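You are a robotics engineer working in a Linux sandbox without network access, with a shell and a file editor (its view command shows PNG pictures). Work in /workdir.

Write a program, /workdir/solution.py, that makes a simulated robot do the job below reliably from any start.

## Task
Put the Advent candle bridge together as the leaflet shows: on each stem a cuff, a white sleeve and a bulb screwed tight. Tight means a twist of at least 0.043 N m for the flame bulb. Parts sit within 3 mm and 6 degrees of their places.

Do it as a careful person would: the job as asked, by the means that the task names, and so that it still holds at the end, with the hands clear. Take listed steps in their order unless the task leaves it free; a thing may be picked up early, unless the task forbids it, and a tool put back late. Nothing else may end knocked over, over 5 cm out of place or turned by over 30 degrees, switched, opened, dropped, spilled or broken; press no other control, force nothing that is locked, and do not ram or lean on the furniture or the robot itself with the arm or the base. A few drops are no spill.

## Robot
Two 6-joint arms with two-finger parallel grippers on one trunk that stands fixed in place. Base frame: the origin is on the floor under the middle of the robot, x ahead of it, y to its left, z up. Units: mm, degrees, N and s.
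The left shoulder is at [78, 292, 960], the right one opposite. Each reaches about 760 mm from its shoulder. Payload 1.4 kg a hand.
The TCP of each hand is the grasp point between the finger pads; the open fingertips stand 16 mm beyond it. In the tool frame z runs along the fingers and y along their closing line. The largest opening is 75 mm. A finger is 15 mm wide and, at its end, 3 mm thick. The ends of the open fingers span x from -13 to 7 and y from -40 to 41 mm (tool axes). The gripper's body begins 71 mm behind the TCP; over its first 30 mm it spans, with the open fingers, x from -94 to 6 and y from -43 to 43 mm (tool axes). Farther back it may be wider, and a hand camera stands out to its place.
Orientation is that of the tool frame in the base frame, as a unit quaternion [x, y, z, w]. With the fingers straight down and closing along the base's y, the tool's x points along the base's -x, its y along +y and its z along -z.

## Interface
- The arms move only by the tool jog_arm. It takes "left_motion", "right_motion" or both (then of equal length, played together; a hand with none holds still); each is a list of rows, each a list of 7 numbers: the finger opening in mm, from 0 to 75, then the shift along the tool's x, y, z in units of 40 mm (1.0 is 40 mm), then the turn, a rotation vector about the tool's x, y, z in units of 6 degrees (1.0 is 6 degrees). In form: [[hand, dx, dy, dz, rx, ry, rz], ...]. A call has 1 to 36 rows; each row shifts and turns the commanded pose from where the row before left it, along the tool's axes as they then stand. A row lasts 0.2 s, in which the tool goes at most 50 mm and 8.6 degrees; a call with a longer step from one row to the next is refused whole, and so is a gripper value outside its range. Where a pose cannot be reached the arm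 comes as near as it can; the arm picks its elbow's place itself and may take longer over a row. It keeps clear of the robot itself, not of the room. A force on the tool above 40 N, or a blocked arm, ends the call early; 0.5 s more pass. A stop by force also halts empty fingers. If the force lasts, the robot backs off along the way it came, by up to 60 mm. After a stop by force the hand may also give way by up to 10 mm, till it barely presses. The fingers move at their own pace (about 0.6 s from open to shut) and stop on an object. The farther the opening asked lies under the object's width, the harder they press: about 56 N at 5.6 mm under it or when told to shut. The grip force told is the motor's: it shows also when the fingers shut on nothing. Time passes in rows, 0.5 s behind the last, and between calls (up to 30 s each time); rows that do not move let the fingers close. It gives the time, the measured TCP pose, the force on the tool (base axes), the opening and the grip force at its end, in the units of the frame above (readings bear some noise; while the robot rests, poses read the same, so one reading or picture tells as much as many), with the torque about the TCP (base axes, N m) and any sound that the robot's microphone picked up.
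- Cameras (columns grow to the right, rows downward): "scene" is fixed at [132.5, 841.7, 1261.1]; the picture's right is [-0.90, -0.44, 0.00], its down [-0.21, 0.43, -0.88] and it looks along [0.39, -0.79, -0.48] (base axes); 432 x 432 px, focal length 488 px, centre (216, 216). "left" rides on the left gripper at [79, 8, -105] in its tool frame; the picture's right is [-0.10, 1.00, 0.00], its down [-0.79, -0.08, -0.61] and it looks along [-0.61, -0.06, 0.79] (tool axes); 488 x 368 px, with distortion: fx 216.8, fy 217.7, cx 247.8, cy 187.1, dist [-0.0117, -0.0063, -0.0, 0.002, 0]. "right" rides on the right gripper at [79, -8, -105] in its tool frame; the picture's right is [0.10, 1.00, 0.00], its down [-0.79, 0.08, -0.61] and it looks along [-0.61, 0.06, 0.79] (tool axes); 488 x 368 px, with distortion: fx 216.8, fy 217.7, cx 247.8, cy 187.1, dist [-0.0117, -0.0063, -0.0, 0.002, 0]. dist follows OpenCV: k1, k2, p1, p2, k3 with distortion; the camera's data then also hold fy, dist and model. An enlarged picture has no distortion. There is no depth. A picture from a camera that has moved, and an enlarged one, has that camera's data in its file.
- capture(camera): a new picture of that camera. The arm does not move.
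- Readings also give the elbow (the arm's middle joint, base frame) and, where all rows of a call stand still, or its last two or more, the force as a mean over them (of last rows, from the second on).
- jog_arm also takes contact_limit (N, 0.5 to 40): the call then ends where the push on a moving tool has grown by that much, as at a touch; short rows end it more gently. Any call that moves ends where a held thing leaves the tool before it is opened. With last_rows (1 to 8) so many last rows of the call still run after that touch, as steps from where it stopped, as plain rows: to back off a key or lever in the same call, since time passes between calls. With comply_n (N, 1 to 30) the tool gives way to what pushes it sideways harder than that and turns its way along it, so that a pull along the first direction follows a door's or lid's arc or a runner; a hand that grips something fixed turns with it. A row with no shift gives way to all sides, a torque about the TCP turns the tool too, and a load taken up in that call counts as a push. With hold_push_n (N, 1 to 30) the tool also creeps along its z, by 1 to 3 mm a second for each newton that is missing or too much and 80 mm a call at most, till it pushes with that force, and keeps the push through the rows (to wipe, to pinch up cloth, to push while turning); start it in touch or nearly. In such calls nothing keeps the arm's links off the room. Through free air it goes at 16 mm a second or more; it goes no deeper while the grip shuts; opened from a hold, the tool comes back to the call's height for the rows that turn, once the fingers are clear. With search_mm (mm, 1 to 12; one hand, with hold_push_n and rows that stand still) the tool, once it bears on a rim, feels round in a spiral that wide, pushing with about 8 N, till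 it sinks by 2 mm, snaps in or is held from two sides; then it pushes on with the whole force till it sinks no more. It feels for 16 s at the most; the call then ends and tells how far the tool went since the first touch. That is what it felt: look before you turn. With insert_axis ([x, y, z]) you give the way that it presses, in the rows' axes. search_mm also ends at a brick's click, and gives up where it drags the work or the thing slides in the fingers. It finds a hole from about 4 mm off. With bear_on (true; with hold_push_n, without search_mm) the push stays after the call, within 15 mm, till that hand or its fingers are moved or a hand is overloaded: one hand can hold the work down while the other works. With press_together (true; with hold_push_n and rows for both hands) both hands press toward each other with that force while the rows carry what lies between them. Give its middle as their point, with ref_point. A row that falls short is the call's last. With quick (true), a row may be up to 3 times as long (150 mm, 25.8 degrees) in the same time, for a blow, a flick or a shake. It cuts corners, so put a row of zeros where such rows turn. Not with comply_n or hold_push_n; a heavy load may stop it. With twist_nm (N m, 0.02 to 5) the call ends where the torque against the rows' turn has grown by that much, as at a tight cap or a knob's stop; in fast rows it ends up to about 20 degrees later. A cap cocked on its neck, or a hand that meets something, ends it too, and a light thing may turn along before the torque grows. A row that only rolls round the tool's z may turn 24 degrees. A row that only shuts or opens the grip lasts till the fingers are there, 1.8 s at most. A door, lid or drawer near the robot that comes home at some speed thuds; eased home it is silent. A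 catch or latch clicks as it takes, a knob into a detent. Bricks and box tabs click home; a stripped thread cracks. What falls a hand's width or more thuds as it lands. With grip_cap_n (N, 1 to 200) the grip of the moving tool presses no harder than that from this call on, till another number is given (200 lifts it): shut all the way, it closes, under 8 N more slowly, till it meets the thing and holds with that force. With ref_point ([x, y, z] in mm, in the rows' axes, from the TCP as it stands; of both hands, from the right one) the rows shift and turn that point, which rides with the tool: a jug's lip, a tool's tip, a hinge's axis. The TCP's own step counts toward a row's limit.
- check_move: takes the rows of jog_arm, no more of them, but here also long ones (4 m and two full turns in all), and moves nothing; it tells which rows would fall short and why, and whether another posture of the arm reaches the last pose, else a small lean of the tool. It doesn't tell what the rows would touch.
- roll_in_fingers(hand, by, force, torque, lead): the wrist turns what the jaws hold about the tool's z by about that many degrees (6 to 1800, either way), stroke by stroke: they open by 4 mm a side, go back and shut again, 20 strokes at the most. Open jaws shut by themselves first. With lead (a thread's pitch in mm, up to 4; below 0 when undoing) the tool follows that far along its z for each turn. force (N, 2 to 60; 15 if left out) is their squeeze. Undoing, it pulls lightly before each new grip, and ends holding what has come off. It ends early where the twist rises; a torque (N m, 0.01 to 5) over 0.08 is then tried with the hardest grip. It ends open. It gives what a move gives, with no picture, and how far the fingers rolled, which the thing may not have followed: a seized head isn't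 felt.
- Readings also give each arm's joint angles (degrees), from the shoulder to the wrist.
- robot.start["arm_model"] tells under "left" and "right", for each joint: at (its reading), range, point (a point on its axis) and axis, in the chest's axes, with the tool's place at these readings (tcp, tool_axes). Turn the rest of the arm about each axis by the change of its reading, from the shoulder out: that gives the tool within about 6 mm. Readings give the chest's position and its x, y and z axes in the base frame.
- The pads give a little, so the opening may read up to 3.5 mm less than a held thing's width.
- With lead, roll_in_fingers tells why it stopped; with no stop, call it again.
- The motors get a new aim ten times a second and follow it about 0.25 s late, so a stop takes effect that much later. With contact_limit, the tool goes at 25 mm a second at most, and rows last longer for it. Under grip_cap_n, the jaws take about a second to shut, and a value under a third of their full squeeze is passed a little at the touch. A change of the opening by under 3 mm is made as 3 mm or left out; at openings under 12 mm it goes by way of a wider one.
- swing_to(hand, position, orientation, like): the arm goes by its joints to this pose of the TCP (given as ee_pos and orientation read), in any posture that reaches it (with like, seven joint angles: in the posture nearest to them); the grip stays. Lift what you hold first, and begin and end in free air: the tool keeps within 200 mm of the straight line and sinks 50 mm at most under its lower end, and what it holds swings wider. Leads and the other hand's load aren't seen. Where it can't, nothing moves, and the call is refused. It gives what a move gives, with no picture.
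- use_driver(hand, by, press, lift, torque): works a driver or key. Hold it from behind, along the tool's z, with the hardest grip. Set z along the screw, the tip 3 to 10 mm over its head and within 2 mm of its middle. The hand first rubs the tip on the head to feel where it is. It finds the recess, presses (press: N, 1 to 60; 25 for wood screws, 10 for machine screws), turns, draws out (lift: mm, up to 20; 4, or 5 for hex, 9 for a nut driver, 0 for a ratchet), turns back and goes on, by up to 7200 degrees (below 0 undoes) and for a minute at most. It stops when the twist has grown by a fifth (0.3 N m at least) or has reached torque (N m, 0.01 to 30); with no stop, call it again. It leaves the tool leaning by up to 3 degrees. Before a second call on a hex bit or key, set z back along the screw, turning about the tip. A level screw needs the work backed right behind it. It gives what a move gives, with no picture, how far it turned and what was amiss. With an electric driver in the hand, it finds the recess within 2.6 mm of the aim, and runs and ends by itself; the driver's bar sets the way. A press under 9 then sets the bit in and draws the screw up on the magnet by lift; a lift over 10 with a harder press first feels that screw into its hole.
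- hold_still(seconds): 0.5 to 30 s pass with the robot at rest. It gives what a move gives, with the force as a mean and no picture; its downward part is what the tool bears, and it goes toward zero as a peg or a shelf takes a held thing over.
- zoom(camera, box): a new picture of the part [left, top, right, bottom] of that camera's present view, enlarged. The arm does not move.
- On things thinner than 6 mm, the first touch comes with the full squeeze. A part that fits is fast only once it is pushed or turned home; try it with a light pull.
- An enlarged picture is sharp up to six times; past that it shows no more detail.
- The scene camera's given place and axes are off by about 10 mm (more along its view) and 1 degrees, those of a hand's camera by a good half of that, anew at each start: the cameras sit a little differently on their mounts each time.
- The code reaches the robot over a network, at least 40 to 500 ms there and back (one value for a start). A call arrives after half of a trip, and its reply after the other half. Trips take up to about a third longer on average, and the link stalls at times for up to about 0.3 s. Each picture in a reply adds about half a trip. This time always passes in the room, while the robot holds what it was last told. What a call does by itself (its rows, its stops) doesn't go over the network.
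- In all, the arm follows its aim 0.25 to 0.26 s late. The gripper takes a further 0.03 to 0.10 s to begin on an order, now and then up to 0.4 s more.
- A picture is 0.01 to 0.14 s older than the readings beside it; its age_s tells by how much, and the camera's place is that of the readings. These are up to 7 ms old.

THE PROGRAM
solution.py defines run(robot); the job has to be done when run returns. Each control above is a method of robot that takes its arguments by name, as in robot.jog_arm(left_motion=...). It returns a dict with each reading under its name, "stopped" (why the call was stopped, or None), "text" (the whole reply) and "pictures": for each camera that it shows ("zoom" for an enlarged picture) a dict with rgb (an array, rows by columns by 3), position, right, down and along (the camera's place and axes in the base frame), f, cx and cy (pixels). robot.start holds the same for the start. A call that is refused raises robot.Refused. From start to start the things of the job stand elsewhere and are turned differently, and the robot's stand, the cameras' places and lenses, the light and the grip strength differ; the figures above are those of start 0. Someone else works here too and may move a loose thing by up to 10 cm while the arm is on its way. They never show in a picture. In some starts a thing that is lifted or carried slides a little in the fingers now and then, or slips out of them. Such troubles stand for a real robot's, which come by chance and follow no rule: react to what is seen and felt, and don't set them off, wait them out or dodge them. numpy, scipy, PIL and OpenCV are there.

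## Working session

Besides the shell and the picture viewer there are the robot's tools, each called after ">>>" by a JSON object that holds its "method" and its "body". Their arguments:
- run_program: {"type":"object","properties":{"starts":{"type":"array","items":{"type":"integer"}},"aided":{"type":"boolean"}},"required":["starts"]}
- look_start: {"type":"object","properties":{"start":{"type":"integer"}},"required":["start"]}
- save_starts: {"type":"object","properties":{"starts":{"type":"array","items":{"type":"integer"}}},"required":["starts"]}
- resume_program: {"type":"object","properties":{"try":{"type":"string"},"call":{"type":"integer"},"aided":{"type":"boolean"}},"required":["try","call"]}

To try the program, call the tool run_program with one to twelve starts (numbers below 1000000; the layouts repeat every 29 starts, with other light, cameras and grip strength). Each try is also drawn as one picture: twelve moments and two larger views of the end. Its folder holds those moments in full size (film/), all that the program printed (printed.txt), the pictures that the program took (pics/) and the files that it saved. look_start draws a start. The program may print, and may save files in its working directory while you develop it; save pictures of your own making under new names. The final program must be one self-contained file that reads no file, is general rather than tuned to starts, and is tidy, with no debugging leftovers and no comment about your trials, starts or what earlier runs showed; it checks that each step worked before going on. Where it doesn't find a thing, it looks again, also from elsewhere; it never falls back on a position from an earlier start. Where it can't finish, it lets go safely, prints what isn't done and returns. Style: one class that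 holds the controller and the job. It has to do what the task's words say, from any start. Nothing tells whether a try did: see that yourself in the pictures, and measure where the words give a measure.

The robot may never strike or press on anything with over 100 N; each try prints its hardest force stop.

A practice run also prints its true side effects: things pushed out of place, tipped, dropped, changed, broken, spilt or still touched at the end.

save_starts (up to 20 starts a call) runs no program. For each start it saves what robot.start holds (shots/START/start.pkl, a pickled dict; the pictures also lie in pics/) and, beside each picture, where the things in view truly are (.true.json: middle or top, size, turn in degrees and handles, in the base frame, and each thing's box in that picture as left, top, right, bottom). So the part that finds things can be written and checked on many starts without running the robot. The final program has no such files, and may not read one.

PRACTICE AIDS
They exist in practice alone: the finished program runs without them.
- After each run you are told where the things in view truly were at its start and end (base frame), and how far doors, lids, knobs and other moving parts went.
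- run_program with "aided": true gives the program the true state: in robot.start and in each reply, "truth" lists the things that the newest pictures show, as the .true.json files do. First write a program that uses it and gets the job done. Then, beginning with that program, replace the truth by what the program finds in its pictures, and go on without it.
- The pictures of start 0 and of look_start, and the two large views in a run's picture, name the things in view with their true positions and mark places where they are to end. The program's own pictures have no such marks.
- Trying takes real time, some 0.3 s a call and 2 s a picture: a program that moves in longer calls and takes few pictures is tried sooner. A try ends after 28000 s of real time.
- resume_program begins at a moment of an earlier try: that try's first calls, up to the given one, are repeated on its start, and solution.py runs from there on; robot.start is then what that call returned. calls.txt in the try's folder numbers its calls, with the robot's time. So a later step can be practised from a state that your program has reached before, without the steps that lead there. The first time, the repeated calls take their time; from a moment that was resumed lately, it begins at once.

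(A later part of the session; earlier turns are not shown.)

```bash
cd /workdir; cat src/g_see.py src/h_plan.py
```

```text
    # -------------------------------------------------------------- seeing

    def view_from(self, arm, picture):
        """A picture without distortion, with its colours and the pose it was taken from."""
        rgb = picture['rgb'].astype(np.float32)
        centre = np.array([picture['cx'], picture['cy']]) - 0.5
        if 'dist' in picture:
            true, ideal = (np.array([[picture['f'], 0, centre[0]], [0, fy, centre[1]], [0, 0, 1]])
                           for fy in (picture['fy'], picture['f']))
            maps = cv2.initUndistortRectifyMap(true, np.array(picture['dist']), None, ideal,
                                               rgb.shape[1::-1], cv2.CV_32F)
            rgb = cv2.remap(rgb, *maps, cv2.INTER_CUBIC, borderMode=cv2.BORDER_REPLICATE).clip(0, 255)
        q = self.joints(arm)
        read = shift(picture['position'])
        read[:3, :3] = Rotation.from_matrix(np.array([picture[k] for k in ('right', 'down', 'along')]).T).as_matrix()
        view = Record(arm=arm, q=q, rgb=rgb, f=picture['f'], centre=centre, colours=colour_maps(rgb),
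                      lens=inverse(arm.mount @ links(q)[6]) @ read, told=(0, 0), located=False,
                      hand=[(body, shift(side * self.reply[arm.name + '_opening'] / 2 * Y))
                            for body, side in zip(FINGERS, (-1, 1))] + [(GRIPPER, np.eye(4))])
        self.settle_view(view, np.zeros(6))
        return view

    def settle_view(self, view, stray):
        """Notes the poses of the tool and the camera, and which pixels the hand leaves free."""
        lens = self.lens(view, self.mean)
        view.tool = self.arm_poses(view.arm, view.q)[6] @ nudge(stray)
        view.camera = view.tool @ lens
        hand = [(body, inverse(lens) @ pose) for body, pose in view.hand]
        view.free = (~cover(view, hand, round(view.f / 70))).astype(np.float32)

    def locate(self, view, marks=None, fingers=False):
        """Matches the base and the boards in a view, and learns from it if they fit.

        Tells how well each of them fits. What the same view told before is taken back."""
        marks = [mark for mark in self.marks if mark.shape] if marks is None else marks
        wanted = range(len(marks), len(marks) + 2) if fingers else range(len(marks))

        def scenes(x):
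            from_tool = inverse(self.lens(view, x))
            from_world = from_tool @ inverse(self.arm_poses(view.arm, view.q, x)[6] @ nudge(x[:, -6:]))
            return [(view, [(mark.shape, from_world @ on_table(x[:, mark.slots])) for mark in marks]
                     + [(body, from_tool @ pose) for body, pose in view.hand], wanted)]

        rest = self.information - view.told[0]
        mean = np.linalg.solve(rest, self.information @ self.mean - view.told[1])
        prior = np.diag(np.r_[0 * mean, POSE_DOUBT ** -2.0])
        prior[:-6, :-6] = rest
        x, gained, edges = fit(scenes, np.r_[self.mean, np.zeros(6)], np.r_[mean, np.zeros(6)], prior)
        view.edges = edges
        view.located = share_found(edges) > 0.55
        if view.located:
            self.mean, self.information = x[:-6], np.linalg.inv(np.linalg.inv(prior + gained)[:-6, :-6])
            view.told = (self.information - rest, self.information @ self.mean - rest @ mean)
        self.settle_view(view, x[-6:] * view.located)
        return view.located

    def find_base(self, view):
        """Looks for the base in one view, however wrong the camera's pose may still be."""
        score, point, angle = match([view], ground((200, 700, -560, 560)), BASE_TEMPLATE, 1)[0]
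        if score < 0.5:
            return False
        saved = self.mean.copy(), self.information, self.base.shape
        self.base.shape = BASE
        self.loosen(self.base, 40, [*point[:2], angle])
        if not self.locate(view, [self.base]):
            self.mean, self.information, self.base.shape = saved
        return view.located

    def find_boards(self, views):
        """Looks for the boards that are not known yet, at first as bare slabs."""
        for score, point, angle in match(views, ground(WORKTOP), BOARD_TEMPLATE, 2):
            known = [self.mean[mark.slots][:2] for mark in self.marks[1:] if mark.shape]
            if score > 0.35 and len(known) < 2 and all(norm(other - point[:2]) > 200 for other in known):
                edges, spot = self.fit_spot(views, SLAB, np.r_[point[:2], angle], 6)
                if share_found(edges) > 0.45:
                    self.marks[1 + len(known)].shape = SLAB
                    self.loosen(self.marks[1 + len(known)], 5, spot)

    def tell_boards(self, views):
        """Decides which holders and pegs each board has."""
        for mark in self.marks[1:]:
            if mark.shape:
                mark.shape = max(BOARDS, key=lambda body: share_found(
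                    self.fit_spot(views, body, self.mean[mark.slots], 0.3)[0]))

    def fit_spot(self, views, body, spot, doubt):
        """Fits a thing that stands on the table to located views: its edges and its spot."""
        def scenes(x):
            return [(view, [(body, inverse(view.camera) @ on_table(x))] + self.in_the_way(view, body), [0])
                    for view in views]

        spot, _, edges = fit(scenes, spot, spot, np.diag([1, 1, 6.0]) / doubt ** 2)
        return edges, spot

    def in_the_way(self, view, but=None):
        """The hand and the base, in the camera's frame."""
        bodies = [(body, view.tool @ pose) for body, pose in view.hand] + [(BASE, self.pose_of(self.base))]
        return [(body, inverse(view.camera) @ pose) for body, pose in bodies if body is not but]

    def floor(self, points):
        """The height of the table or the board under the points."""
        height = np.full(points.shape[:-1], TABLE)
        for mark in self.marks[1:]:
            if mark.shape:
                x, y, _ = np.moveaxis(carry(inverse(self.pose_of(mark)), points), -1, 0)
                height[oblong(279, 209)(x, y)] = TABLE + 8
        return height

    def rested(self, kind, pose):
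        """The pose, lifted or lowered till the part rests on the table or a board."""
        points = carry(pose, KINDS[kind].shape.points)
        return shift((self.floor(points) - points[:, 2]).max() * Z) @ pose

    def fit_part(self, views, kind, pose, sway):
        """Fits a loose part that rests near the pose, its axis within about sway degrees."""
        body = KINDS[kind].shape
        near = [(KINDS[part.kind].shape, part.pose) for part in self.parts
                if 15 < norm(place(part.pose) - place(pose)) < 120]
        hiding = [self.in_the_way(view) + [(other, inverse(view.camera) @ at) for other, at in near] for view in views]

        def scenes(x):
            moved = shift(x[:, :3]) @ pose @ turn(x[:, 3:] @ [X, Y])
            return [(view, [(body, inverse(view.camera) @ moved)] + others, [0]) for view, others in zip(views, hiding)]

        for spread in ([3, 3, 2, sway, sway], [2, 2, 0.6, sway / 2, sway / 2]):
            pose = self.rested(kind, pose)
            x, _, edges = fit(scenes, np.zeros(5), np.zeros(5), np.diag(np.array(spread) ** -2.0), False)
            pose = shift(x[:3]) @ pose @ turn(x[3:] @ [X, Y])
        inside, around = [], []
        for view, others in zip(views, hiding):
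            main, free = [(Record(solids=body.solids[:1]), inverse(view.camera) @ pose)], ~cover(view, others)
            inside.append(view.colours[kind][cover(view, main) & free])
            around.append(view.colours[kind][cover(view, main, 4) & ~cover(view, main, 1) & free])
        tint, halo = (np.concatenate(values).sum() / (sum(map(len, values)) + 20) for values in (inside, around))
        return Record(kind=kind, pose=along(place(pose), axis_of(pose)), edges=edges,
                      merit=share_found(edges) * 1.5 + tint - halo)

    def best_fit(self, views, kind, pose, sway):
        """Like fit_part, but also tries a lying part slid along, and a bulb the other way round."""
        starts = [np.eye(4)]
        if slope(axis_of(pose)) > 45:
            starts += [shift(-8 * Z), shift(8 * Z)] if kind != 'bulb' else [
                turn(Z, 180) @ turn(Y, 2 * slope(axis_of(pose))) @ shift(slide * Z) for slide in (0, 8)]
        return max((self.fit_part(views, kind, pose @ start, sway) for start in starts), key=lambda part: part.merit)

    def facing(self, views, point, count=4):
        """The views that show a point best."""
        def distance(view):
            seen = place(inverse(view.camera) @ shift(point))
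            shown = sample(view.free, project(view, seen)[None, None], cv2.BORDER_CONSTANT)[0, 0] > 0.5
            return norm(seen) if shown else np.inf

        return [view for view in sorted(views, key=distance)[:count] if distance(view) < 600]

    def missing(self, kind):
        held = [arm.held for arm in self.arms if arm.held]
        return KINDS[kind].count - sum(part.kind == kind for part in self.parts + self.mounted + held)

    def find_parts(self, views, area=WORKTOP):
        """Looks for the loose parts that are still missing."""
        points = ground(area)
        points[..., 2] = self.floor(points)
        for kind in [kind for kind in KINDS if self.missing(kind)]:
            known = [(KINDS[part.kind].shape, part.pose) for part in self.parts + self.mounted]
            for view in views:
                bodies = self.in_the_way(view) + [(body, inverse(view.camera) @ pose) for body, pose in known]
                view.free = (~cover(view, bodies, 1)).astype(np.float32)
            guesses = [(score, self.rested(kind, shift(point) @ turn(Z, angle) @ turn(Y, template.slope)), template.sway)
                       for template in PART_TEMPLATES if template.kind == kind
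                       for score, point, angle in match(views, points, template, KINDS[kind].count + 3)]
            found = [self.best_fit(near, kind, pose, sway) for score, pose, sway in guesses
                     if score > 0.15 and self.vacant(kind, pose) and (near := self.facing(views, place(pose), 3))]
            for part in sorted(found, key=lambda part: -part.merit):
                if part.merit > 1.25 and self.missing(kind) and self.vacant(kind, part.pose):
                    self.parts.append(part)

    def vacant(self, kind, pose):
        """Whether a part in this pose would be on the table, apart from the leaflet and the known parts."""
        if self.inland(place(pose)) < -5 or distance([self.leaflet], place(pose)) < 0:
            return False

        def core(kind, pose):
            steps = np.linspace(-1, 1, 15)[:, None] * max(KINDS[kind].half - KINDS[kind].radius, 0)
            return place(pose) + steps * axis_of(pose)

        return all(norm(core(kind, pose)[:, None] - core(part.kind, part.pose)).min()
                   > 0.65 * (KINDS[kind].radius + KINDS[part.kind].radius) for part in self.parts + self.mounted)

    def map_table(self, views):
        """Finds the table's rim and the leaflet's stand."""
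        points = ground((160, 900, -800, 800))
        top = cv2.morphologyEx((from_above(views, 'table', points) > 0.3).astype(np.uint8), cv2.MORPH_OPEN, np.ones((5, 5)))
        count, labels, stats, _ = cv2.connectedComponentsWithStats(top)
        if count > 1:
            sizes = stats[1:, cv2.CC_STAT_AREA]
            self.rim = ConvexHull(points[np.isin(labels, 1 + np.flatnonzero(sizes > 0.1 * sizes.max()))][:, :2]).equations
        paper = ((from_above(views, 'white', points) > 0) & (points[..., 0] > 560)).astype(np.uint8)
        paper = cv2.morphologyEx(cv2.morphologyEx(paper, cv2.MORPH_OPEN, np.ones((3, 3))), cv2.MORPH_CLOSE, np.ones((9, 9)))
        count, labels, stats, _ = cv2.connectedComponentsWithStats(cv2.morphologyEx(paper, cv2.MORPH_OPEN, np.ones((17, 17))))
        if count > 1:
            paper = labels == 1 + stats[1:, cv2.CC_STAT_AREA].argmax()
            columns = np.flatnonzero(paper.any(0))
            front = points[paper.argmax(0)[columns], columns]
            frames = turn(Z, np.arange(-40, 41))
            depth = carry(inverse(frames), front)[..., 0]
            depth -= np.percentile(depth, 15, axis=1)[:, None]
            best = (abs(depth) < 6).sum(1).argmax()
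            ends = front[abs(depth[best]) < 6][[0, -1]]
            self.leaflet = stand(shift(ends.mean(0)) @ frames[best], max(norm(ends[1] - ends[0]) + 30, 380))

    def inland(self, points):
        """How far the points are inside the table's rim."""
        return -(points[..., :2] @ self.rim[:, :2].T + self.rim[:, 2]).max(-1)

    # -------------------------------------------------------------- planning

    def obstacles(self, but=None):
        """All that an arm must not touch."""
        found = [ROBOT_BEAM, self.leaflet]
        if not self.surveyed:
            return found + [block(shift([550, 0, TABLE]), (320, 800, 170))]
        for mark in self.marks:
            if mark.shape and mark is not but:
                found += blocks_of(mark.shape, self.pose_of(mark))
        return found + [block(part.pose, (KINDS[part.kind].radius, KINDS[part.kind].half))
                        for part in self.parts + self.mounted if part is not but]

    def clearance(self, arm, q, opening, obstacles, held=None):
        """How near the arm, and what it holds, comes to the table and the obstacles."""
        poses = self.arm_poses(arm, q)
        groups = [(poses[link], balls) for link, balls in ARM_BALLS] + [(poses[6], HAND_BALLS)]
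        groups += [(poses[6] @ shift(np.multiply.outer(side * np.asarray(opening) / 2, Y)), FINGER_BALLS * [1, side, 1, 1])
                   for side in (-1, 1)]
        if held:
            groups.append((poses[6] @ held.grip, part_balls(held.kind)))
        centres = np.concatenate([carry(pose, balls[:, :3]) for pose, balls in groups], -2)
        radii = np.concatenate([balls[:, 3] for _, balls in groups])
        return (np.minimum(distance(obstacles, centres), centres[..., 2] - TABLE) - radii).min(-1)

    def rate(self, arm, poses, lifts, opening, obstacles):
        """What it costs to have the tool in each of the poses, and lifted above it by each of
        the lifts; infinite where the arm can't, or would touch something."""
        q = self.solve(arm, shift(np.multiply.outer(lifts, Z))[:, None] @ poses)
        room = leeway(q).min(0)
        cost = np.where(room > 3, 12 / np.maximum(room, 1), np.inf)
        opening = np.broadcast_to(opening, cost.shape)
        for layer, lift in zip(q, lifts):
            fine = np.isfinite(cost)
            if fine.any():
                gap = self.clearance(arm, layer[fine], opening[fine], obstacles)
                cost[fine] += np.where(gap > min(0.8 + lift / 12, 5), 3 / np.maximum(gap, 1) ** 1.5, np.inf)
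        return cost

    def grasps(self, arm, part):
        """The ways to take a part: tool poses, the part's pose in each, openings and costs."""
        size, axis = KINDS[part.kind], axis_of(part.pose)
        if part.kind in STEM_CUFFS or slope(axis) < 45:
            azimuth, lean, depth, more = combos(range(-150, 151, 10), range(-20, 51, 10),
                                                (7, 5, 3) if part.kind in STEM_CUFFS else (12,), (13, 8))
            tool = tool_at(np.zeros(3), azimuth, lean)
            across = tool[:, :3, 1]
            tool = turn(unit(np.cross(axis, across)), np.degrees(np.arcsin(across @ axis))) @ tool
            offset, skew = np.full(len(lean), 0.0 if part.kind in STEM_CUFFS else 20.0), 0 * lean
            cost = abs(lean - 15) / 60 + abs(across @ axis) * 3
        else:
            way, skew, lean, depth, offset, more = combos(
                (0, 180), (0, -20, 20, -40, 40, -55, 55), range(-40, 51, 5), (7, 5.5, 4),
                (-5, -10) if part.kind == 'bulb' else (-18, 0, 18), (11, 7))
            tool = tool_at(np.zeros(3), heading(axis) + way + skew, lean)
            cost = abs(skew) / 10 + (offset == -10) * 0.5
        across = np.radians(abs(skew))
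        opening = np.minimum(2 * size.radius / np.cos(across) + 14 * np.tan(across) + more, 75)
        spot = np.column_stack([1 - 0.39 * depth + np.clip(lean / 12, -2, 3), 0 * depth, 14.2 - depth])
        poses = shift(place(part.pose) + offset[:, None] * axis) @ tool @ shift(-spot)
        # A part that lies askew turns into line as the fingers shut.
        grips = shift(spot) @ inverse(turn(Z, -skew) @ tool) @ shift(-offset[:, None] * axis - place(part.pose)) @ part.pose
        cost = cost + np.maximum(7 - depth, 0) ** 2 / 5 + (more < 10) * 1.2
        cost += self.rate(arm, poses, (0, 8, 20, 40, LIFT), opening, self.obstacles(part))
        fine = np.flatnonzero(np.isfinite(cost))
        return [Record(arm=arm, pose=poses[k], grip=grips[k], opening=opening[k], cost=cost[k], skew=skew[k])
                for k in fine[np.argsort(cost[fine])]]

    @staticmethod
    def upended(kind, grip):
        """The grip, with a cuff's or sleeve's upper end being the one on the hand's side."""
        return grip @ turn(Y, 180) if kind != 'bulb' and axis_of(grip)[2] > 0 else grip

    def over_stem(self, kind, grip, stem, azimuth, base=None):
        """The tool poses at which a held part just touches the top of a stem."""
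        top = place((self.pose_of(self.base) if base is None else base) @ shift(STEM_TOPS[stem]))
        poses = shift(top + KINDS[kind].half * Z) @ inverse(grip)
        return shift(top) @ turn(Z, azimuth - heading(poses[:3, 1]) + 90) @ shift(-top) @ poses

    def mounting(self, arm, kind, grip, stem):
        """The best azimuth from which to set a held part on a stem, and its cost."""
        azimuth = np.arange(-180.0, 180, 6)
        poses = shift(-DEPTHS[kind] * Z) @ self.over_stem(kind, grip, stem, azimuth)
        lifts = (0, DEPTHS[kind] + HOVER, DEPTHS[kind] + RETREAT)
        cost = self.rate(arm, poses, lifts, 2 * KINDS[kind].radius + 12, self.obstacles())
        return azimuth[cost.argmin()], cost.min()

    def stroke(self, arm, stem):
        """The longest sweep in which the arm can turn a bulb: (lean, first azimuth, last, cost)."""
        lean, azimuth = combos(range(-10, 41, 5), range(170, -171, -10))
        top = place(self.pose_of(self.base) @ shift(STEM_TOPS[stem]))
        bulb = [part for part in self.mounted if part.stem == stem and part.kind == 'bulb']
        poses = tool_at(top + 15 * Z, azimuth, lean) @ shift(-SCREW_SPOT)
        cost = self.rate(arm, poses, (0, 8), 32, self.obstacles(*bulb)).reshape(11, -1)
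        lifted = self.rate(arm, poses, (25, 50), 32, self.obstacles(*bulb)).reshape(11, -1)
        best = (0, 0, 0, np.inf)
        for row, first, steps in product(range(11), range(35), range(4, 19)):
            if first + steps < 35:
                price = (cost[row, first:first + steps + 1].max() + lifted[row, first] + 30 / steps
                         + abs(5 * row - 10) / 10)
                if price < best[3]:
                    best = (5 * row - 10, azimuth[first], azimuth[first + steps], price)
        return best
```

```bash
cd /workdir; cat dev/arm1.py; cat dev/kin.py | head -90; cat dev/ex11.py
```

```text
import pickle
np.set_printoptions(precision=2,suppress=True,linewidth=200)
def gravity(h,q):
    p,R,P,A=fk(h,q,True);g=np.array([0,0,-9.81e-3])
    ms=[(1,(P[1]+P[2])/2,1.47),(2,(P[2]+P[3])/2,1.0),(3,P[4],.47),(4,p+R@[-44,0,-135],.4),(5,p+R@[-35,0,-85],.6)]
    return np.array([sum(np.cross(c-P[j],m*g)@A[j] for k,c,m in ms if k>=j) for j in range(6)])
CAL={'left':np.array([0.02,-0.56,0.34,1.32,-0.36,-1.6,-4.71,3.78,3.12,0.03,0.31,-0.06,0,0.05,0.03,0.15,0.55,-0.01,0,-0.06,0.04,0.14,0.11,0.13,8.08,-0.56,-2.72,0.11,-0.49]),
'right':np.array([0.69,0.02,-0.97,4.52,-2.67,-3.1,-3.61,0.14,2.6,0.21,0.07,0.06,0,0.04,0.2,0.23,1.55,0.01,0,0,-0.1,0.12,-0.01,0.21,17.76,1.28,-2.6,0.04,-0.71])}
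def model(h,q):
    x=CAL[h];g=gravity(h,q);p,R=fk(h,q+np.radians(x[:6]+x[12:18]*g+x[18:24]*np.tanh(g/.05)))
    o=np.array([60,300*SIDE[h],960]);Q=rv(np.radians(np.r_[x[27:29],0]));return o+Q@(p-o)+x[24:27],Q@R
def qread(h,r):
    q=q_from_reading(h,r[h+'_joint angles']);p=np.array(r[h+'_ee_pos']);R=Rot.from_quat(r[h+'_orientation']).as_matrix()
    a,B,P,A=fk(h,q,True);J=np.vstack([np.cross(A,a-P).T/.05,A.T/np.radians(.035),np.eye(6)/np.radians(.03)])
    e=np.r_[(p-a)/.05,lg(R@B.T)/np.radians(.035),np.zeros(6)];return q+np.linalg.lstsq(J,e,rcond=None)[0]
BAND=np.radians([.28,.5,.5,.5,.45,.42]);SAG=np.radians([0,.16,.04,-.04,0,0])
class Hand:
    def __init__(s,robot,h):
        s.r=robot;s.h=h;s.load=0;s.last=robot.start;s.open=75 if s.last[h+'_opening']>70 else 0;s.anchor()
    def anchor(s):
        s.cmd=s.q;p,R=fk(s.h,s.cmd);s.last=s.r.swing_to(hand=s.h,position=p.tolist(),orientation=Rot.from_matrix(R).as_quat().tolist());s.goal=s.pose
    @property
    def q(s): return qread(s.h,s.last)
    @property
    def pose(s): return model(s.h,s.q)
    def solve(s,p,R):
        a,B=np.array(p,float),R
        for _ in range(4):
            q=ik(s.h,a,B)
            if q is None: return None
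            u,V=model(s.h,q);a=a+p-u;B=R@V.T@B
        return q
    def send(s,qs,**kw):
        rows=[];p0,R0_=fk(s.h,s.cmd)
        for q in qs:
            p,R=fk(s.h,q);n=int(max(1,np.ceil(np.linalg.norm(p-p0)/45),np.ceil(np.degrees(np.linalg.norm(lg(R0_.T@R)))/8)))
            for k in range(1,n+1):
                p,R=fk(s.h,s.cmd+(q-s.cmd)*k/n);rows.append([float(s.open),*map(float,R0_.T@(p-p0)/40),*map(float,np.degrees(lg(R0_.T@R))/6)]);p0,R0_=p,R
            s.cmd=q
        for i in range(0,len(rows),36):
            s.last=s.r.jog_arm(**{s.h+'_motion':rows[i:i+36]},**kw)
            if s.last['stopped']:
                print('STOP',s.last['stopped'][:150]);s.cmd=s.q
                if not kw: raise RuntimeError('stop')
                break
        return s.last
    def ff(s,q):
        p,R,P,A=fk(s.h,q,True);return s.load*np.cross(A,p-P)[:,2]/1000/[80,80,80,10,10,10]
    def bear(s,load):
        c=s.cmd-s.ff(s.q);a=s.load;Q=[]
        for s.load in np.linspace(a,load,5)[1:]: Q.append(c+s.ff(s.q))
        return s.send(Q)
    def meas(s): return fk(s.h,s.q)
    def follow(s,qs,**kw):
        prev=s.q;lag=s.cmd-prev-s.ff(prev);out=[]
        for q in qs:
            d=q-prev;lag=np.where(abs(d)>np.radians(.04),np.sign(d)*BAND-SAG,lag);out.append(q+lag+s.ff(q));prev=q
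        return s.send(out,**kw)
    def line(s,p,R=None,step=15,**kw):
        p0,R0_=s.pose;R=s.goal[1] if R is None else R;p=np.array(p,float);w=lg(R0_.T@R);s.goal=(p,R)
        n=int(max(1,np.ceil(np.linalg.norm(p-p0)/step),np.ceil(np.degrees(np.linalg.norm(w))/5)))
        qs=[s.solve(p0+(p-p0)*k/n,R0_@rv(w*k/n)) for k in range(1,n+1)];assert all(ok(q,0) for q in qs),(p,qs[-1])
        return s.follow(qs,**kw)
    def joint(s,p,R,**kw):
        q=s.solve(p,R);assert ok(q,0),(p,q);q0=s.q;s.goal=(np.array(p,float),R);n=int(np.degrees(abs(q-q0).max())/4)+1
        return s.follow([q0+(q-q0)*k/n for k in range(1,n+1)],**kw)
    def settle(s,tol=.6,n=6):
        for i in range(n):
            e=s.goal[0]-s.pose[0]
            if np.linalg.norm(e)<tol: break
            d=s.solve(*s.goal)-s.q;w=s.cmd-s.q;m=abs(d)>np.radians(.08);f=np.sign(d)*BAND-SAG+s.ff(s.q)
            s.send([np.where(m,s.q+d+np.where(d*(w-f)>0,w,f),s.cmd)])
        return i,s.goal[0]-s.pose[0]
    def grip(s,o,**kw):
        s.open=o;return s.send([s.cmd],**kw)
    def say(s,tag,name=None):
        r=s.last;p,R=s.pose;t=''
        if name:
            c=[x for x in r['truth'] if name in x['name']];x=min(c,key=lambda x:np.linalg.norm(np.array(x['centre'])-p));t=(x['centre'],x['yaw'],x['tilt'])
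        print(tag,'p',p,'lag',np.degrees(s.cmd-s.q),'F',r[s.h+'_force'],'T',r[s.h+'_ft_torque'],'o',r[s.h+'_opening'],r[s.h+'_finger_force'],t,[l for l in r['text'].split('\n') if 'sound' in l or 'hear' in l])
import numpy as np
from scipy.spatial.transform import Rotation as Rot
SIDE={'left':1.0,'right':-1.0}
R0=np.diag([-1.,1.,-1.])
LO=np.radians([-148,-88,2,-88,-88,-118.]);HI=np.radians([148,118,175,88,88,118.])
def rx(a):
    c,s=np.cos(a),np.sin(a);return np.array([[1,0,0],[0,c,-s],[0,s,c]])
def ry(a):
    c,s=np.cos(a),np.sin(a);return np.array([[c,0,s],[0,1,0],[-s,0,c]])
def rz(a):
    c,s=np.cos(a),np.sin(a);return np.array([[c,-s,0],[s,c,0],[0,0,1]])
def rv(v): return Rot.from_rotvec(v).as_matrix()
def lg(R): return Rot.from_matrix(R).as_rotvec()
def q_from_reading(h,j):
    s=SIDE[h];return np.radians([-s*j[0],j[1],j[3],j[4],s*(j[5]-90),s*j[6]])
def fk(h,q,chain=False):
    o=np.array([60,300*SIDE[h],960.]);R=rz(q[0]);P=[o];A=[np.array([0,0,1.])]
    p=o+R@[20,0,0];P.append(p);A.append(R[:,1]);R=R@ry(q[1])
    p=p+R@[0,0,264];P.append(p);A.append(R[:,1]);R=R@ry(q[2]-np.pi/2)
    p=p+R@[245,0,60];P.append(p);A.append(R[:,1]);R=R@ry(q[3]-np.pi/2)
    p=p+R@[0,0,-74];P.append(p);A.append(R[:,0]);R=R@rx(q[4]);P.append(p);A.append(R[:,2]);R=R@rz(q[5])@R0
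    p=p+R@[44,0,166.3]
    return (p,R,np.array(P),np.array(A)) if chain else (p,R)
def ik(h,p,R):
    d=p+R@[-44,0,-166.3]-[60,300*SIDE[h],960.]
    yaw=np.arctan2(d[1],d[0]);M=rz(-yaw)@R@R0
    b=-np.arcsin(np.clip(M[1,2],-1,1));a=np.arctan2(M[0,2],M[2,2]);c=np.arctan2(M[1,0],M[1,1])
    r=np.hypot(d[0],d[1])+74*np.sin(a)-20;z=d[2]+74*np.cos(a)
    L1,L2=264,np.hypot(245,60);ce=(r*r+z*z-L1*L1-L2*L2)/(2*L1*L2)
    if abs(ce)>1: return None
    e=np.arccos(ce);q2=np.arctan2(r,z)-np.arctan2(L2*np.sin(e),L1+L2*ce);q4=e+np.arctan2(60,245)
    return np.array([yaw,q2,q4,a-q2-q4+np.pi,b,c])
def ok(q,m=2):
    return q is not None and np.all(q>LO+np.radians(m)) and np.all(q<HI-np.radians(m)) and q[2]>np.radians(28)
def ori(az,tilt):
    return rz(np.radians(az))@ry(-np.radians(tilt))@R0
class Arm:
    def __init__(s,robot,h,log=None):
        s.r=robot;s.h=h;s.last=robot.start;s.sync();s.open=75 if s.last[h+'_opening']>70 else s.last[h+'_opening']
    def meas(s):
        return np.array(s.last[s.h+'_ee_pos']),Rot.from_quat(s.last[s.h+'_orientation']).as_matrix()
    def sync(s): s.p,s.R=s.meas()
    def play(s,poses,**kw):
        rows=[]
        for p,R in poses:
            rows.append([s.open,*(s.R.T@(p-s.p)/40),*(np.degrees(lg(s.R.T@R))/6)]);s.p,s.R=p,R
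        rows=[[float(x) for x in r] for r in rows]
        for i in range(0,len(rows),36):
            s.last=s.r.jog_arm(**{s.h+'_motion':rows[i:i+36]},**kw)
            if s.last['stopped']:
                print('STOP',s.last['stopped']);s.sync();break
        return s.last
    def line(s,p,R=None,step=30,still=0,**kw):
        R=s.R if R is None else R;p=np.array(p,float);w=lg(s.R.T@R)
        n=int(max(1,np.ceil(np.linalg.norm(p-s.p)/step),np.ceil(np.degrees(np.linalg.norm(w))/7)))
        return s.play([(s.p+(p-s.p)*k/n,s.R@rv(w*k/n)) for k in range(1,n+1)]+[(p,R)]*still,**kw)
    def joint(s,p,R,step=35,still=0,**kw):
        q0=ik(s.h,s.p,s.R);q1=ik(s.h,np.array(p,float),R);assert ok(q1,0),(p,q1)
        n=1
        while True:
            P=[fk(s.h,q0+(q1-q0)*k/n) for k in range(n+1)]
            if all(np.linalg.norm(a[0]-b[0])<step and np.degrees(np.linalg.norm(lg(a[1].T@b[1])))<8 for a,b in zip(P,P[1:])):break
            n+=1
        return s.play(P[1:]+P[-1:]*still,**kw)
    def grip(s,o,**kw):
        s.open=o;return s.play([(s.p,s.R)],**kw)
def campose(pic):
    R=np.c_[pic['right'],pic['down'],pic['along']];u,s,v=np.linalg.svd(R);return np.array(pic['position']),u@v
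def cam_now(a):
    p,R=a.meas();s=SIDE[a.h]
    Rc=np.c_[[-0.1*s,1,0],[-0.79,-0.08*s,-0.61],[-0.61,-0.06*s,0.79]]
    return p+R@[79,8*s,-105],R@Rc
def zoom_at(robot,a,X,half):
    p,R=cam_now(a);c=R.T@(np.array(X,float)-p);u=216.8*c[0]/c[2]+247.8;v=217.7*c[1]/c[2]+187.1
    u=np.clip(u,half,488-half);v=np.clip(v,half*.754,368-half*.754)
    return robot.zoom(camera=a.h,box=[int(u-half),int(v-half*.754),int(u+half),int(v+half*.754)])
def zoom_scene(robot,X,half):
    pic=dict(position=[132.5,841.7,1261.1],right=[-.9,-.44,0],down=[-.21,.43,-.88],along=[.39,-.79,-.48],f=488);p,R=campose(pic);c=R.T@(np.array(X,float)-p);u=pic['f']*c[0]/c[2]+216;v=pic['f']*c[1]/c[2]+216
    u=np.clip(u,half,432-half);v=np.clip(v,half,432-half)
    return robot.zoom(camera='scene',box=[int(u-half),int(v-half),int(u+half),int(v+half)])
def thing(r,name):
    return [(t['centre'],t['yaw'],t['tilt']) for t in r['truth'] if name in t['name']]
import time
VIEWS=[(330,130,960,-15,8),(400,240,960,-80,-15),(380,40,955,-105,5),(370,130,960,50,10),(500,290,950,-10,22),(430,350,955,95,-10),(430,480,955,-85,-20),(330,450,960,15,0)]
def run(robot):
    t0=time.time();data=[];A={h:Hand(robot,h) for h in SIDE}
    for h in CAL: CAL[h]*=0
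    def keep(r,tag,a): data.append(dict(tag=tag,h=a.h,pic=list(r['pictures'].values())[0],q=a.q,opening=a.last[a.h+'_opening'],truth=r['truth']))
    def park(a): s=SIDE[a.h];a.joint([230,520*s,1000],ori(50*s,10))
    park(A['right'])
    for h,a in A.items():
        s=SIDE[h]
        for i,(x,y,z,az,t) in enumerate(VIEWS):
            a.joint([x,y*s,z],ori(az*s,t));a.send([a.cmd])
            if i==0:
                keep(robot.zoom(camera=h,box=[130,100,360,273]),'fingers',a);a.grip(30)
                keep(robot.zoom(camera=h,box=[160,110,330,238]),'fingers',a);a.grip(0)
                keep(robot.zoom(camera=h,box=[160,110,330,238]),'fingers',a)
            keep(robot.capture(camera=h),'view',a)
        park(a)
    pickle.dump(data,open('data.pkl','wb'));print(round(t0%10000),round(time.time()%10000))
```

```bash
cd /workdir; cat dev/off.py dev/show.py dev/det.py dev/det3.py dev/pl1.py dev/lay.py; cat dev/ex10.py dev/ex7.py dev/ex6.py dev/ex5.py; cat mont.py
```

```text
import sys,glob,pickle,time,types
sys.path.insert(0,'/workdir/dev')
from show import *
from lay import layout
src=''.join(open(f).read() for f in sorted(glob.glob('/workdir/src/*.py')))
open('/workdir/tmp/built.py','w').write(src);sys.path.insert(0,'/workdir/tmp')
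from built import *
np.set_printoptions(precision=2,suppress=True,linewidth=200,legacy="1.25")
cv2.setNumThreads(1)
def job():
    return CandleBridge(types.SimpleNamespace(start={'left_opening':75,'right_opening':75}))
def mkview(J,d):
    arm=J.arms[d['h']=='right'];J.joints=lambda a:np.degrees(d['q']);J.reply={d['h']+'_opening':d['opening']};v=J.view_from(arm,d['pic']);del J.joints;return v
def draw(view,edges,scale=1,crop=None):
    a=cv2.resize((255*(view.rgb/255.)**.8).astype(np.uint8),None,fx=scale,fy=scale,interpolation=cv2.INTER_CUBIC)
    for e in edges:
        for u,s in zip(e.pixels,e.rim): cv2.circle(a,tuple(np.round((u+.5)*scale-.5).astype(int).tolist()),0 if scale<3 else 1,(0,255,255) if s else(255,0,255),-1)
    return a
def boot(s,say=False):
    J=job();D=load(s);V=[mkview(J,d) for d in D if d['tag']=='view'];t=time.time()
    for d in D:
        if d['tag']=='fingers' and d['opening']>70: v=mkview(J,d);J.locate(v,[],True);print('f',round(share_found(v.edges),2),end=' ')
    order=sorted(V,key=lambda v:-v.colours['red'].sum())
    for v in order:
        if J.find_base(v): break
    for v in order:
        if v.colours['red'].sum()>3000: J.locate(v)
    for v in V:
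        if not v.located: J.settle_view(v,np.zeros(6))
    J.find_boards([v for v in V if v.located])
    for k in range(2):
        for v in order: J.locate(v)
        if k==0: J.find_boards([v for v in V if v.located]);J.tell_boards([v for v in V if v.located])
    print(s,[[i for i,b in enumerate(BOARDS) if b is m.shape] for m in J.marks[1:]],min(round(share_found(v.edges),2) for v in V if v.located),sum(v.located for v in V),round(time.time()-t,1))
    J.views=V;return J,D
def restore(s):
    J=job();J.mean,J.information,sh,cams=pickle.load(open(f'/workdir/tmp/cal{s}.pkl','rb'));J.base.shape=BASE
    for m,k in zip(J.marks[1:],sh): m.shape=BOARDS[k]
    for d,(st,loc) in zip([d for d in load(s) if d['tag']=='view'],cams):
        v=mkview(J,d);v.located=loc;J.settle_view(v,st);J.views.append(v)
    return J
def truth(J,s):
    L=layout(s);b=[t for t in L if 'base' in t['name']][0];m=J.mean[60:63];T=on_table([m[0],m[1],wrap(m[2]-b['yaw'],180)])@shift([-b['centre'][0],-b['centre'][1],-740])
    return [Record(name=t['name'].split()[-1],p=place(T@shift(t['centre'])),yaw=t['yaw']+wrap(m[2]-b['yaw'],180),tilt=t['tilt']) for t in L if 'base' not in t['name'] and 'board' not in t['name']]
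if __name__=='__main__':
    for s in map(int,sys.argv[1:]):
        J,D=boot(s)
        pickle.dump((J.mean,J.information,[[i for i,b in enumerate(BOARDS) if b is m.shape][0] for m in J.marks[1:]],[(twist(inverse(J.arm_poses(v.arm,v.q)[6])@v.tool),v.located) for v in J.views]),open(f'/workdir/tmp/cal{s}.pkl','wb'))
import pickle,sys,numpy as np,cv2
def grid(ims,cols,name,scale=1):
    h=max(i.shape[0] for i in ims);w=max(i.shape[1] for i in ims);rows=(len(ims)+cols-1)//cols
    o=np.zeros((rows*h,cols*w,3),np.uint8)
    for k,i in enumerate(ims):
        if i.ndim==2:i=np.dstack([i]*3)
        o[k//cols*h:k//cols*h+i.shape[0],k%cols*w:k%cols*w+i.shape[1]]=i
    if scale!=1:o=cv2.resize(o,None,fx=scale,fy=scale,interpolation=cv2.INTER_AREA if scale<1 else cv2.INTER_CUBIC)
    cv2.imwrite(name,o[...,::-1])
def load(s): return pickle.load(open(f'/workdir/runs/019_start{s}/data.pkl','rb'))
STARTS=[0,1,4,7,8,11,12,18,19,22,24,26]
from det3 import *
ims=[]
for s in map(int,sys.argv[1:]):
    J=restore(s);J.tried=[];t0=time.time();V=[v for v in J.views if v.located];J.find_parts(V);T=truth(J,s)
    e=[min(norm(t.p-place(p.pose)) for t in T) for p in J.parts]
    print(s,round(time.time()-t0),len(J.parts),'far',[(p.kind,place(p.pose).round().tolist()) for p,d in zip(J.parts,e) if d>6],'low',[(k,round(a,2),round(m,2),min(round(norm(t.p-p)) for t in T)) for k,a,m,p in J.tried if m<1.55])
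    pickle.dump([(p.kind,p.pose) for p in J.parts],open(f'/workdir/tmp/parts{s}.pkl','wb'))
    for v in V: J.settle_view(v,twist(inverse(J.arm_poses(v.arm,v.q)[6])@v.tool))
    c=[crop(J,J.facing(V,place(p.pose))[0],place(p.pose),31,2) for p in J.parts];ims+=(c+[0*c[0]]*3)[:15]
grid(ims,15,f'/workdir/tmp/a{sys.argv[1]}.png')
from off import *
def crop(J,v,P,r=60,scale=3):
    u=project(v,place(inverse(v.camera)@shift(P)));E=[visible_edges(v,[(KINDS[p.kind].shape,inverse(v.camera)@p.pose)],0) for p in J.parts]
    a=np.pad(draw(v,E,scale),((r*scale,)*2,(r*scale,)*2,(0,0)));x,y=(np.round(u)*scale).astype(int);return a[y:y+2*r*scale,x:x+2*r*scale]
if __name__=='__main__':
  ims=[]
  for s,Ps in((7,[(634,84,747)]),(8,[(639,66,751),(465,-617,755)]),(4,[(625,350,766),(620,457,747)]),(18,[(705,305,748)])):
    J=restore(s);V=[v for v in J.views if v.located];J.find_parts(V);print(s,len(J.parts),[(p.kind,round(p.merit,2)) for p in J.parts[-3:]])
    for P in Ps:
        c=[crop(J,v,np.array(P,float),40) for v in J.facing(V,np.array(P,float))];ims+=(c+[0*c[0]]*4)[:4]
  grid(ims,8,'/workdir/tmp/a.png')
from off import *
def world(s):
    J=restore(s);J.map_table([v for v in J.views if v.located]);J.surveyed=True
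    J.parts=[Record(kind=k,pose=p) for k,p in pickle.load(open(f'/workdir/tmp/parts{s}.pkl','rb'))];return J
def top(J,size=.5):
    P=ground((160,900,-800,800));V=[v for v in J.views if v.located];a=np.dstack([from_above(V,c,P) for c in('wood','table','white')]);a=((a+1)*100).astype(np.uint8)
    a[abs(J.inland(P))<2]=255;a[abs(distance(J.obstacles(),P+5*Z))<1.5]=(255,255,0);a[abs(distance(J.obstacles(),P+15*Z))<1.5]=(255,255,0);return a[::-1,::-1].copy()
if __name__=='__main__':
    ims=[]
    for s in STARTS:
        J=restore(s);V=[v for v in J.views if v.located];J.map_table(V);J.find_parts(V);J.surveyed=True;pickle.dump([(p.kind,p.pose) for p in J.parts],open(f'/workdir/tmp/parts{s}.pkl','wb'))
        t=time.time();o=[]
        for p in J.parts:
            g=[x for a in J.arms for x in J.grasps(a,p)[:1]];b=min(g,key=lambda x:x.cost) if g else None
            if b is None or b.cost>4.5: o.append((p.kind,place(p.pose).round().tolist(),round(slope(axis_of(p.pose))),round(heading(axis_of(p.pose))),b and (round(b.cost,1),b.skew)))
        print(s,len(J.parts),round(time.time()-t,1),o);ims.append(top(J))
    grid(ims,3,'/workdir/tmp/a.png',.8)
import json,glob,pickle,numpy as np
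def layout(s):
    T={}
    for f in glob.glob(f'/workdir/shots/{s}/pics/*.true.json'):
        d=json.load(open(f))
        for t in (d if isinstance(d,list) else d.get('things',d.get('truth'))):
            T[(t['name'],tuple(t['centre']))]=t
    return list(T.values())
if __name__=='__main__':
    for s in range(29):
        L=layout(s)
        b=[t for t in L if 'base' in t['name']]
        print(s,len(L),'base',[(t['centre'][:2],t['yaw']) for t in b])
        for k in('cuff','sleeve','bulb'):
            print('   ',k,' '.join('(%d,%d,%d|%d,%d)'%(*t['centre'],t['yaw'],t['tilt']) for t in sorted(L,key=lambda t:-t['centre'][1]) if k in t['name']))
def run(robot):
    L=Hand(robot,'left');R=ori(-20,15);L.open=0;rng=np.random.default_rng(0)
    p,R1=L.pose;t=near(L.last,'sleeve',p);c=R1.T@(t['centre']-p);S=np.array([345.1,86,875]);P=S+35*up-R@c+[-.3,.5,0];print(P,p)
    def depth(): return near(L.last,'sleeve',P)['centre'][2]-910
    def path(pts):
        q0=L.solve(P,R);J=np.array([L.solve(P+e,R)-q0 for e in np.eye(3)]).T;c=L.cmd.copy();L.send([c+J@d for d in pts])
    def circle(r,push): path([[r*(1-k/24)*np.cos(k*np.pi/4),r*(1-k/24)*np.sin(k*np.pi/4),-push*min(1,k/4)] for k in range(1,25)])
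    def star(r,push): path([[r*(k%2)*np.cos(k*1.3),r*(k%2)*np.sin(k*1.3),-push*min(1,k/4)] for k in np.repeat(np.arange(1,15),2)])
    def twist(a,push):
        p,B=fk('left',L.cmd);o=p+B@c;L.send([ik('left',o+rz(w)@(p-o)-push*up*min(1,k/4),rz(w)@B) for k in range(1,17) for w in[np.radians(a)*np.sin(k*np.pi/4)]])
    for name,f in(('circle4',lambda:circle(4,1)),('circle7',lambda:circle(7,1)),('star5',lambda:star(5,1)),('twist10',lambda:twist(10,1))):
        for i in range(8):
            d=np.r_[rng.normal(0,.5,2),0];L.line(P+d+5*up,R);L.settle(.8,3);L.line(P+d-4*up,step=2);a=depth();p1=L.pose[0]-P
            f();b=depth();p2=L.pose[0]-P;F=L.last['left_force'];L.line(L.pose[0]-5*up,step=2);t=near(L.last,'sleeve',P)
            print(name,p1,a,'->',p2,b,F[2],'->',L.pose[0]-P,depth(),t['tilt'],near(L.last,'base',0)['centre']);L.line(L.pose[0]*[1,1,0]+(P[2]+5)*up)
def run(robot):
    L=Hand(robot,'left')
    B=np.array([579,238.5,747.5]);d=rz(np.radians(3))[:,0];R=ori(3,35);P=B+3*d;P[2]=757.5
    L.open=24;L.joint(P+[-60,0,150],R);L.line(P+10*up);L.settle();L.line(P);print(L.settle(n=2));L.say('at','bulb');zoom_scene(robot,B,30)
    L.grip(0,grip_cap_n=25);L.say('shut','bulb');L.line(P+[0,0,20]);L.say('up','bulb');zoom_at(robot,L,fk('left',L.q)[0],70)
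    p,R=L.pose;t=near(L.last,'bulb',p);c=R.T@(t['centre']-p);a=R.T@(rz(np.radians(183))@[np.sin(np.radians(t['tilt'])),0,np.cos(np.radians(t['tilt']))]);a[1]=0;a/=np.linalg.norm(a)
    lean=np.degrees(np.arctan2(-a[0],-a[2]));print('in hand',c,a,lean)
    L.line(P+[-100,0,200])
    b=near(L.last,'base',p);S=np.array(b['centre'])+rz(np.radians(b['yaw']))@[124,0,0];S[2]=855;print(b,S)
    R=ori(70,lean);print(R@a);end=c-26.5*a;P=S-R@end
    L.joint(P+60*up,R);L.line(P+6*up);print(L.settle());L.say('hover','bulb');zoom_scene(robot,S+15*up,36);robot.capture(camera='left')
    for z in(3,0,-3,-6,-9,-12): L.line(P+z*up);L.say('down %d'%z,'bulb')
    zoom_scene(robot,S+15*up,36)
    L.grip(30);L.say('open','bulb');zoom_scene(robot,S+15*up,36)
    L.line(L.pose[0]-R@[0,0,40]);L.say('away','bulb');zoom_scene(robot,S+15*up,36)
up=np.array([0,0,1.])
def near(r,name,p):
    return min([x for x in r['truth'] if name in x['name']],key=lambda x:np.linalg.norm(np.array(x['centre'])-p))
def carry(robot,L):
    X=np.array([470,3,862.]);Y=np.array([345,25,862.]);az,t=-5,40;R=ori(az,t)
    L.grip(45);L.joint(X+64*up,R);L.line(X);L.settle()
    L.grip(0);L.say('shut','base');L.bear(9);L.say('bear','base')
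    for z in(5,10,15): L.line(X+z*up);L.say('lift','base')
    print(L.settle());L.say('lifted','base')
    for k in(.2,.4,.6,.8,1): L.line(X+(Y-X)*k+15*up,ori(az-80.7*k,t));L.say('moved','base')
    print(L.settle());L.say('moved','base')
    for z in(5,0): L.line(Y+z*up);L.say('down','base')
    L.bear(0);L.say('rest','base')
    L.grip(45);L.say('open','base');L.line(Y+74*up);L.say('away','base');zoom_scene(robot,Y-70*up,100)
def run(robot):
    L=Hand(robot,'left');carry(robot,L)
    B=np.array([579,240,747.5]);d=rz(np.radians(3))[:,0];R=ori(3,38);P=B+1.5*d+R@[0,0,-7]
    L.open=32;L.joint(P+[-60,0,150],R);L.line(P+50*up,R);L.settle();robot.capture(camera='left');L.line(P+10*up);L.settle();L.line(P);print(L.settle());L.say('at','bulb');zoom_scene(robot,B,30);zoom_at(robot,L,fk('left',L.q)[0],60)
    L.grip(0,grip_cap_n=20);L.say('shut','bulb');L.line(P+[-30,0,60]);L.line(P+[-100,0,200]);L.say('up','bulb');zoom_at(robot,L,fk('left',L.q)[0],60)
import pickle
data=[]
def run(robot):
    try: job(robot)
    finally: pickle.dump(data,open('data.pkl','wb'))
def job(robot):
    rng=np.random.default_rng(1)
    A={h:Arm(robot,h) for h in SIDE}
    def both(Q,tag,still=0):
        # Q: dict h -> list of q
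        kw={}
        for h,a in A.items():
            rows=[]
            for q in list(Q[h])+[Q[h][-1]]*still:
                p,R=fk(h,q);rows.append([75.,*map(float,a.R.T@(p-a.p)/40),*map(float,np.degrees(lg(a.R.T@R))/6)]);a.p,a.R=p,R
            kw[h+'_motion']=rows
        r=robot.jog_arm(**kw)
        if r['stopped']:print(r['stopped'])
        data.append(dict(tag=tag,cmd={h:Q[h][-1].copy() for h in A},read={k:v for k,v in r.items() if k not in('pictures','text','truth')}))
    q0={}
    for h,a in A.items():
        p=np.array([350,220*SIDE[h],950.]);R=ori(-15*SIDE[h],20)
        r=robot.swing_to(hand=h,position=p.tolist(),orientation=Rot.from_matrix(R).as_quat().tolist());pass
        a.p,a.R=p,R;q0[h]=ik(h,p,R)
    both({h:[q0[h]] for h in A},'zero')
    for j in range(6):
        st=np.radians(.12 if j<3 else .3)
        for k in list(range(1,11))+list(range(9,-11,-1))+list(range(-9,1)):
            both({h:[q0[h]+np.eye(6)[j]*st*k] for h in A},'j%d'%j)
    q=dict(q0)
    for i in range(24):
        n={h:q0[h]+np.radians(rng.uniform(-1,1,6)*[12,8,8,15,15,15]) for h in A}
        both({h:[q[h]+(n[h]-q[h])*k/8 for k in range(1,9)] for h in A},'rand');q=n
        both({h:[q[h]] for h in A},'rest',still=3)
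        amp=np.radians([.7,.7,.7,1.4,1.4,1.4])*[1,1,-1,1,1,1]
        both({h:[q[h]+amp*(-1)**(k//2)*(1-(k//2)/8) for k in range(18)] for h in A},'dither')
    pickle.dump(data,open('data.pkl','wb'))
import sys, numpy as np
from PIL import Image, ImageDraw
def mont(files,out,cols=3,scale=1,labels=True):
    ims=[Image.open(f).convert('RGB') for f in files]
    w=int(max(i.width for i in ims)*scale);h=int(max(i.height for i in ims)*scale)
    rows=(len(ims)+cols-1)//cols
    M=Image.new('RGB',(w*cols,h*rows))
    for k,i in enumerate(ims):
        i=i.resize((int(i.width*scale),int(i.height*scale)),Image.LANCZOS)
        if labels: ImageDraw.Draw(i).text((2,2),'/'.join(files[k].split('/')[-3:]),fill=(255,255,0))
        M.paste(i,((k%cols)*w,(k//cols)*h))
    M.save(out)
if __name__=='__main__':
    mont(sys.argv[4:],sys.argv[1],int(sys.argv[2]),float(sys.argv[3]))
```

View /workdir/start0/pics/000_scene.png

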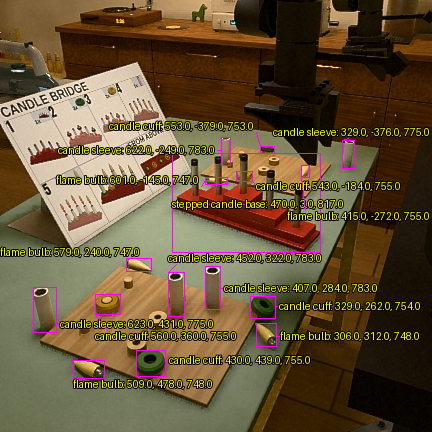

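```bash
cd /workdir; python dev/lay.py | grep base; python dev/lay.py | grep -A3 -E '^(0|7|11|18) '; ls runs | tail -20; head -c 1500 runs/019_start0/calls.txt
```

```text
0 16 base [([470.0, 3.0], 171.0)]
1 16 base [([554.0, 59.0], -89.0)]
2 16 base [([488.0, 85.0], 63.0)]
3 16 base [([483.0, 25.0], 176.0)]
4 16 base [([476.0, 66.0], 131.0)]
5 16 base [([472.0, 13.0], 168.0)]
6 16 base [([482.0, 47.0], -84.0)]
7 16 base [([481.0, -255.0], 23.0)]
8 16 base [([470.0, -262.0], -151.0)]
9 16 base [([485.0, -15.0], -71.0)]
10 16 base [([525.0, -8.0], 173.0)]
11 16 base [([447.0, 125.0], -38.0)]
12 16 base [([485.0, 36.0], 8.0)]
13 16 base [([551.0, 21.0], -89.0)]
14 16 base [([468.0, 47.0], 103.0)]
15 16 base [([523.0, -166.0], 19.0)]
16 16 base [([434.0, 42.0], 175.0)]
17 16 base [([486.0, -16.0], -68.0)]
18 16 base [([527.0, 71.0], 39.0)]
19 16 base [([528.0, 82.0], -67.0)]
20 16 base [([486.0, 34.0], -170.0)]
21 16 base [([514.0, 32.0], -158.0)]
22 16 base [([482.0, 97.0], -137.0)]
23 16 base [([531.0, -15.0], 94.0)]
24 16 base [([410.0, 104.0], 151.0)]
25 16 base [([517.0, 45.0], -55.0)]
26 16 base [([504.0, -68.0], 123.0)]
27 16 base [([460.0, 37.0], -46.0)]
28 16 base [([530.0, 10.0], 9.0)]
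0 16 base [([470.0, 3.0], 171.0)]
    cuff (430,439,755|78,0) (560,360,755|99,0) (329,262,754|114,25) (543,-184,755|-106,0) (553,-379,753|7,21)
    sleeve (623,431,775|33,0) (452,322,783|-46,0) (407,284,783|-78,0) (622,-249,783|76,0) (329,-376,775|-4,0)
    bulb (509,478,748|80,92) (306,312,748|-129,92) (579,240,747|93,96) (601,-145,747|126,96) (415,-272,755|8,96)
--
7 16 base [([481.0, -255.0], 23.0)]
    cuff (510,227,752|8,17) (398,118,755|97,0) (388,-8,752|-112,17) (318,-486,752|83,20) (539,-604,755|-39,0)
    sleeve (598,128,783|87,0) (348,116,783|-62,0) (294,47,751|-89,90) (555,-402,783|-9,0) (473,-410,783|-178,0)
    bulb (575,208,756|-59,92) (330,173,755|155,96) (636,87,747|34,96) (304,-424,748|166,92) (530,-491,755|40,96)
--
11 16 base [([447.0, 125.0], -38.0)]
    cuff (289,529,747|19,0) (267,361,751|-152,15) (330,319,755|-86,0) (536,-266,755|-91,0) (278,-310,755|104,0)
    sleeve (413,428,783|18,0) (553,400,783|-67,0) (482,390,783|27,0) (572,-140,751|108,90) (468,-322,783|-66,0)
    bulb (566,505,747|-159,96) (351,438,755|36,96) (381,364,755|10,96) (367,-101,747|-106,95) (541,-119,748|-29,94)
--
18 16 base [([527.0, 71.0], 39.0)]
    cuff (533,476,752|1,18) (426,389,755|55,0) (570,365,755|124,0) (486,-173,755|12,0) (373,-372,753|49,24)
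    sleeve (670,476,775|126,0) (585,448,783|49,0) (367,409,775|180,0) (560,-312,783|95,0) (672,-323,775|40,0)
    bulb (723,318,748|-34,92) (686,288,749|-79,89) (498,236,748|-96,92) (499,-353,755|-163,96) (545,-398,750|-163,110)
011_start0
012_start0
013_start0
014_start0
015_start0
016_start0
017_start0
018_start0
019_start0
019_start1
019_start11
019_start12
019_start18
019_start19
019_start22
019_start24
019_start26
019_start4
019_start7
019_start8
1 0.9 s swing_to
2 1.8 s swing_to
3 4.1 s jog_arm
4 5.9 s jog_arm
5 6.8 s jog_arm
6 7.0 s zoom
7 8.4 s jog_arm
8 8.6 s zoom
9 9.7 s jog_arm
10 9.9 s zoom
11 10.2 s capture
12 14.8 s jog_arm
13 15.7 s jog_arm
14 15.8 s capture
15 17.8 s jog_arm
16 18.7 s jog_arm
17 18.9 s capture
18 26.7 s jog_arm
19 27.6 s jog_arm
20 27.7 s capture
21 33.0 s jog_arm
22 33.9 s jog_arm
23 34.0 s capture
24 39.2 s jog_arm
25 40.1 s jog_arm
26 40.3 s capture
27 48.3 s jog_arm
28 50.6 s jog_arm
29 51.5 s jog_arm
30 51.7 s capture
31 56.9 s jog_arm
32 57.7 s jog_arm
33 57.9 s capture
34 60.1 s jog_arm
35 65.0 s jog_arm
36 65.9 s jog_arm
37 66.1 s zoom
38 67.2 s jog_arm
39 67.4 s zoom
40 68.6 s jog_arm
41 68.8 s zoom
42 69.1 s capture
43 73.8 s jog_arm
44 74.7 s jog_arm
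45 74.9 s capture
46 76.8 s jog_arm
47 77.8 s jog_arm
48 77.9 s capture
49 85.7 s jog_arm
50 86.6 s jog_arm
51 86.8 s capture
52 92.0 s jog_arm
53 92.9 s jog_arm
54 93.0 s capture
55 98.2 s jog_arm
56 99.1 s jog_arm
57 99.3 s capture
58 107.3 s jog_arm
59 109.6 s jog_arm
60 110.5 s jog_arm
61 110.6 s capture
62 115.8 s jog_arm
63 116.7 s jog_arm
64 116.9 s capture
65 119.1 s jog_arm
```

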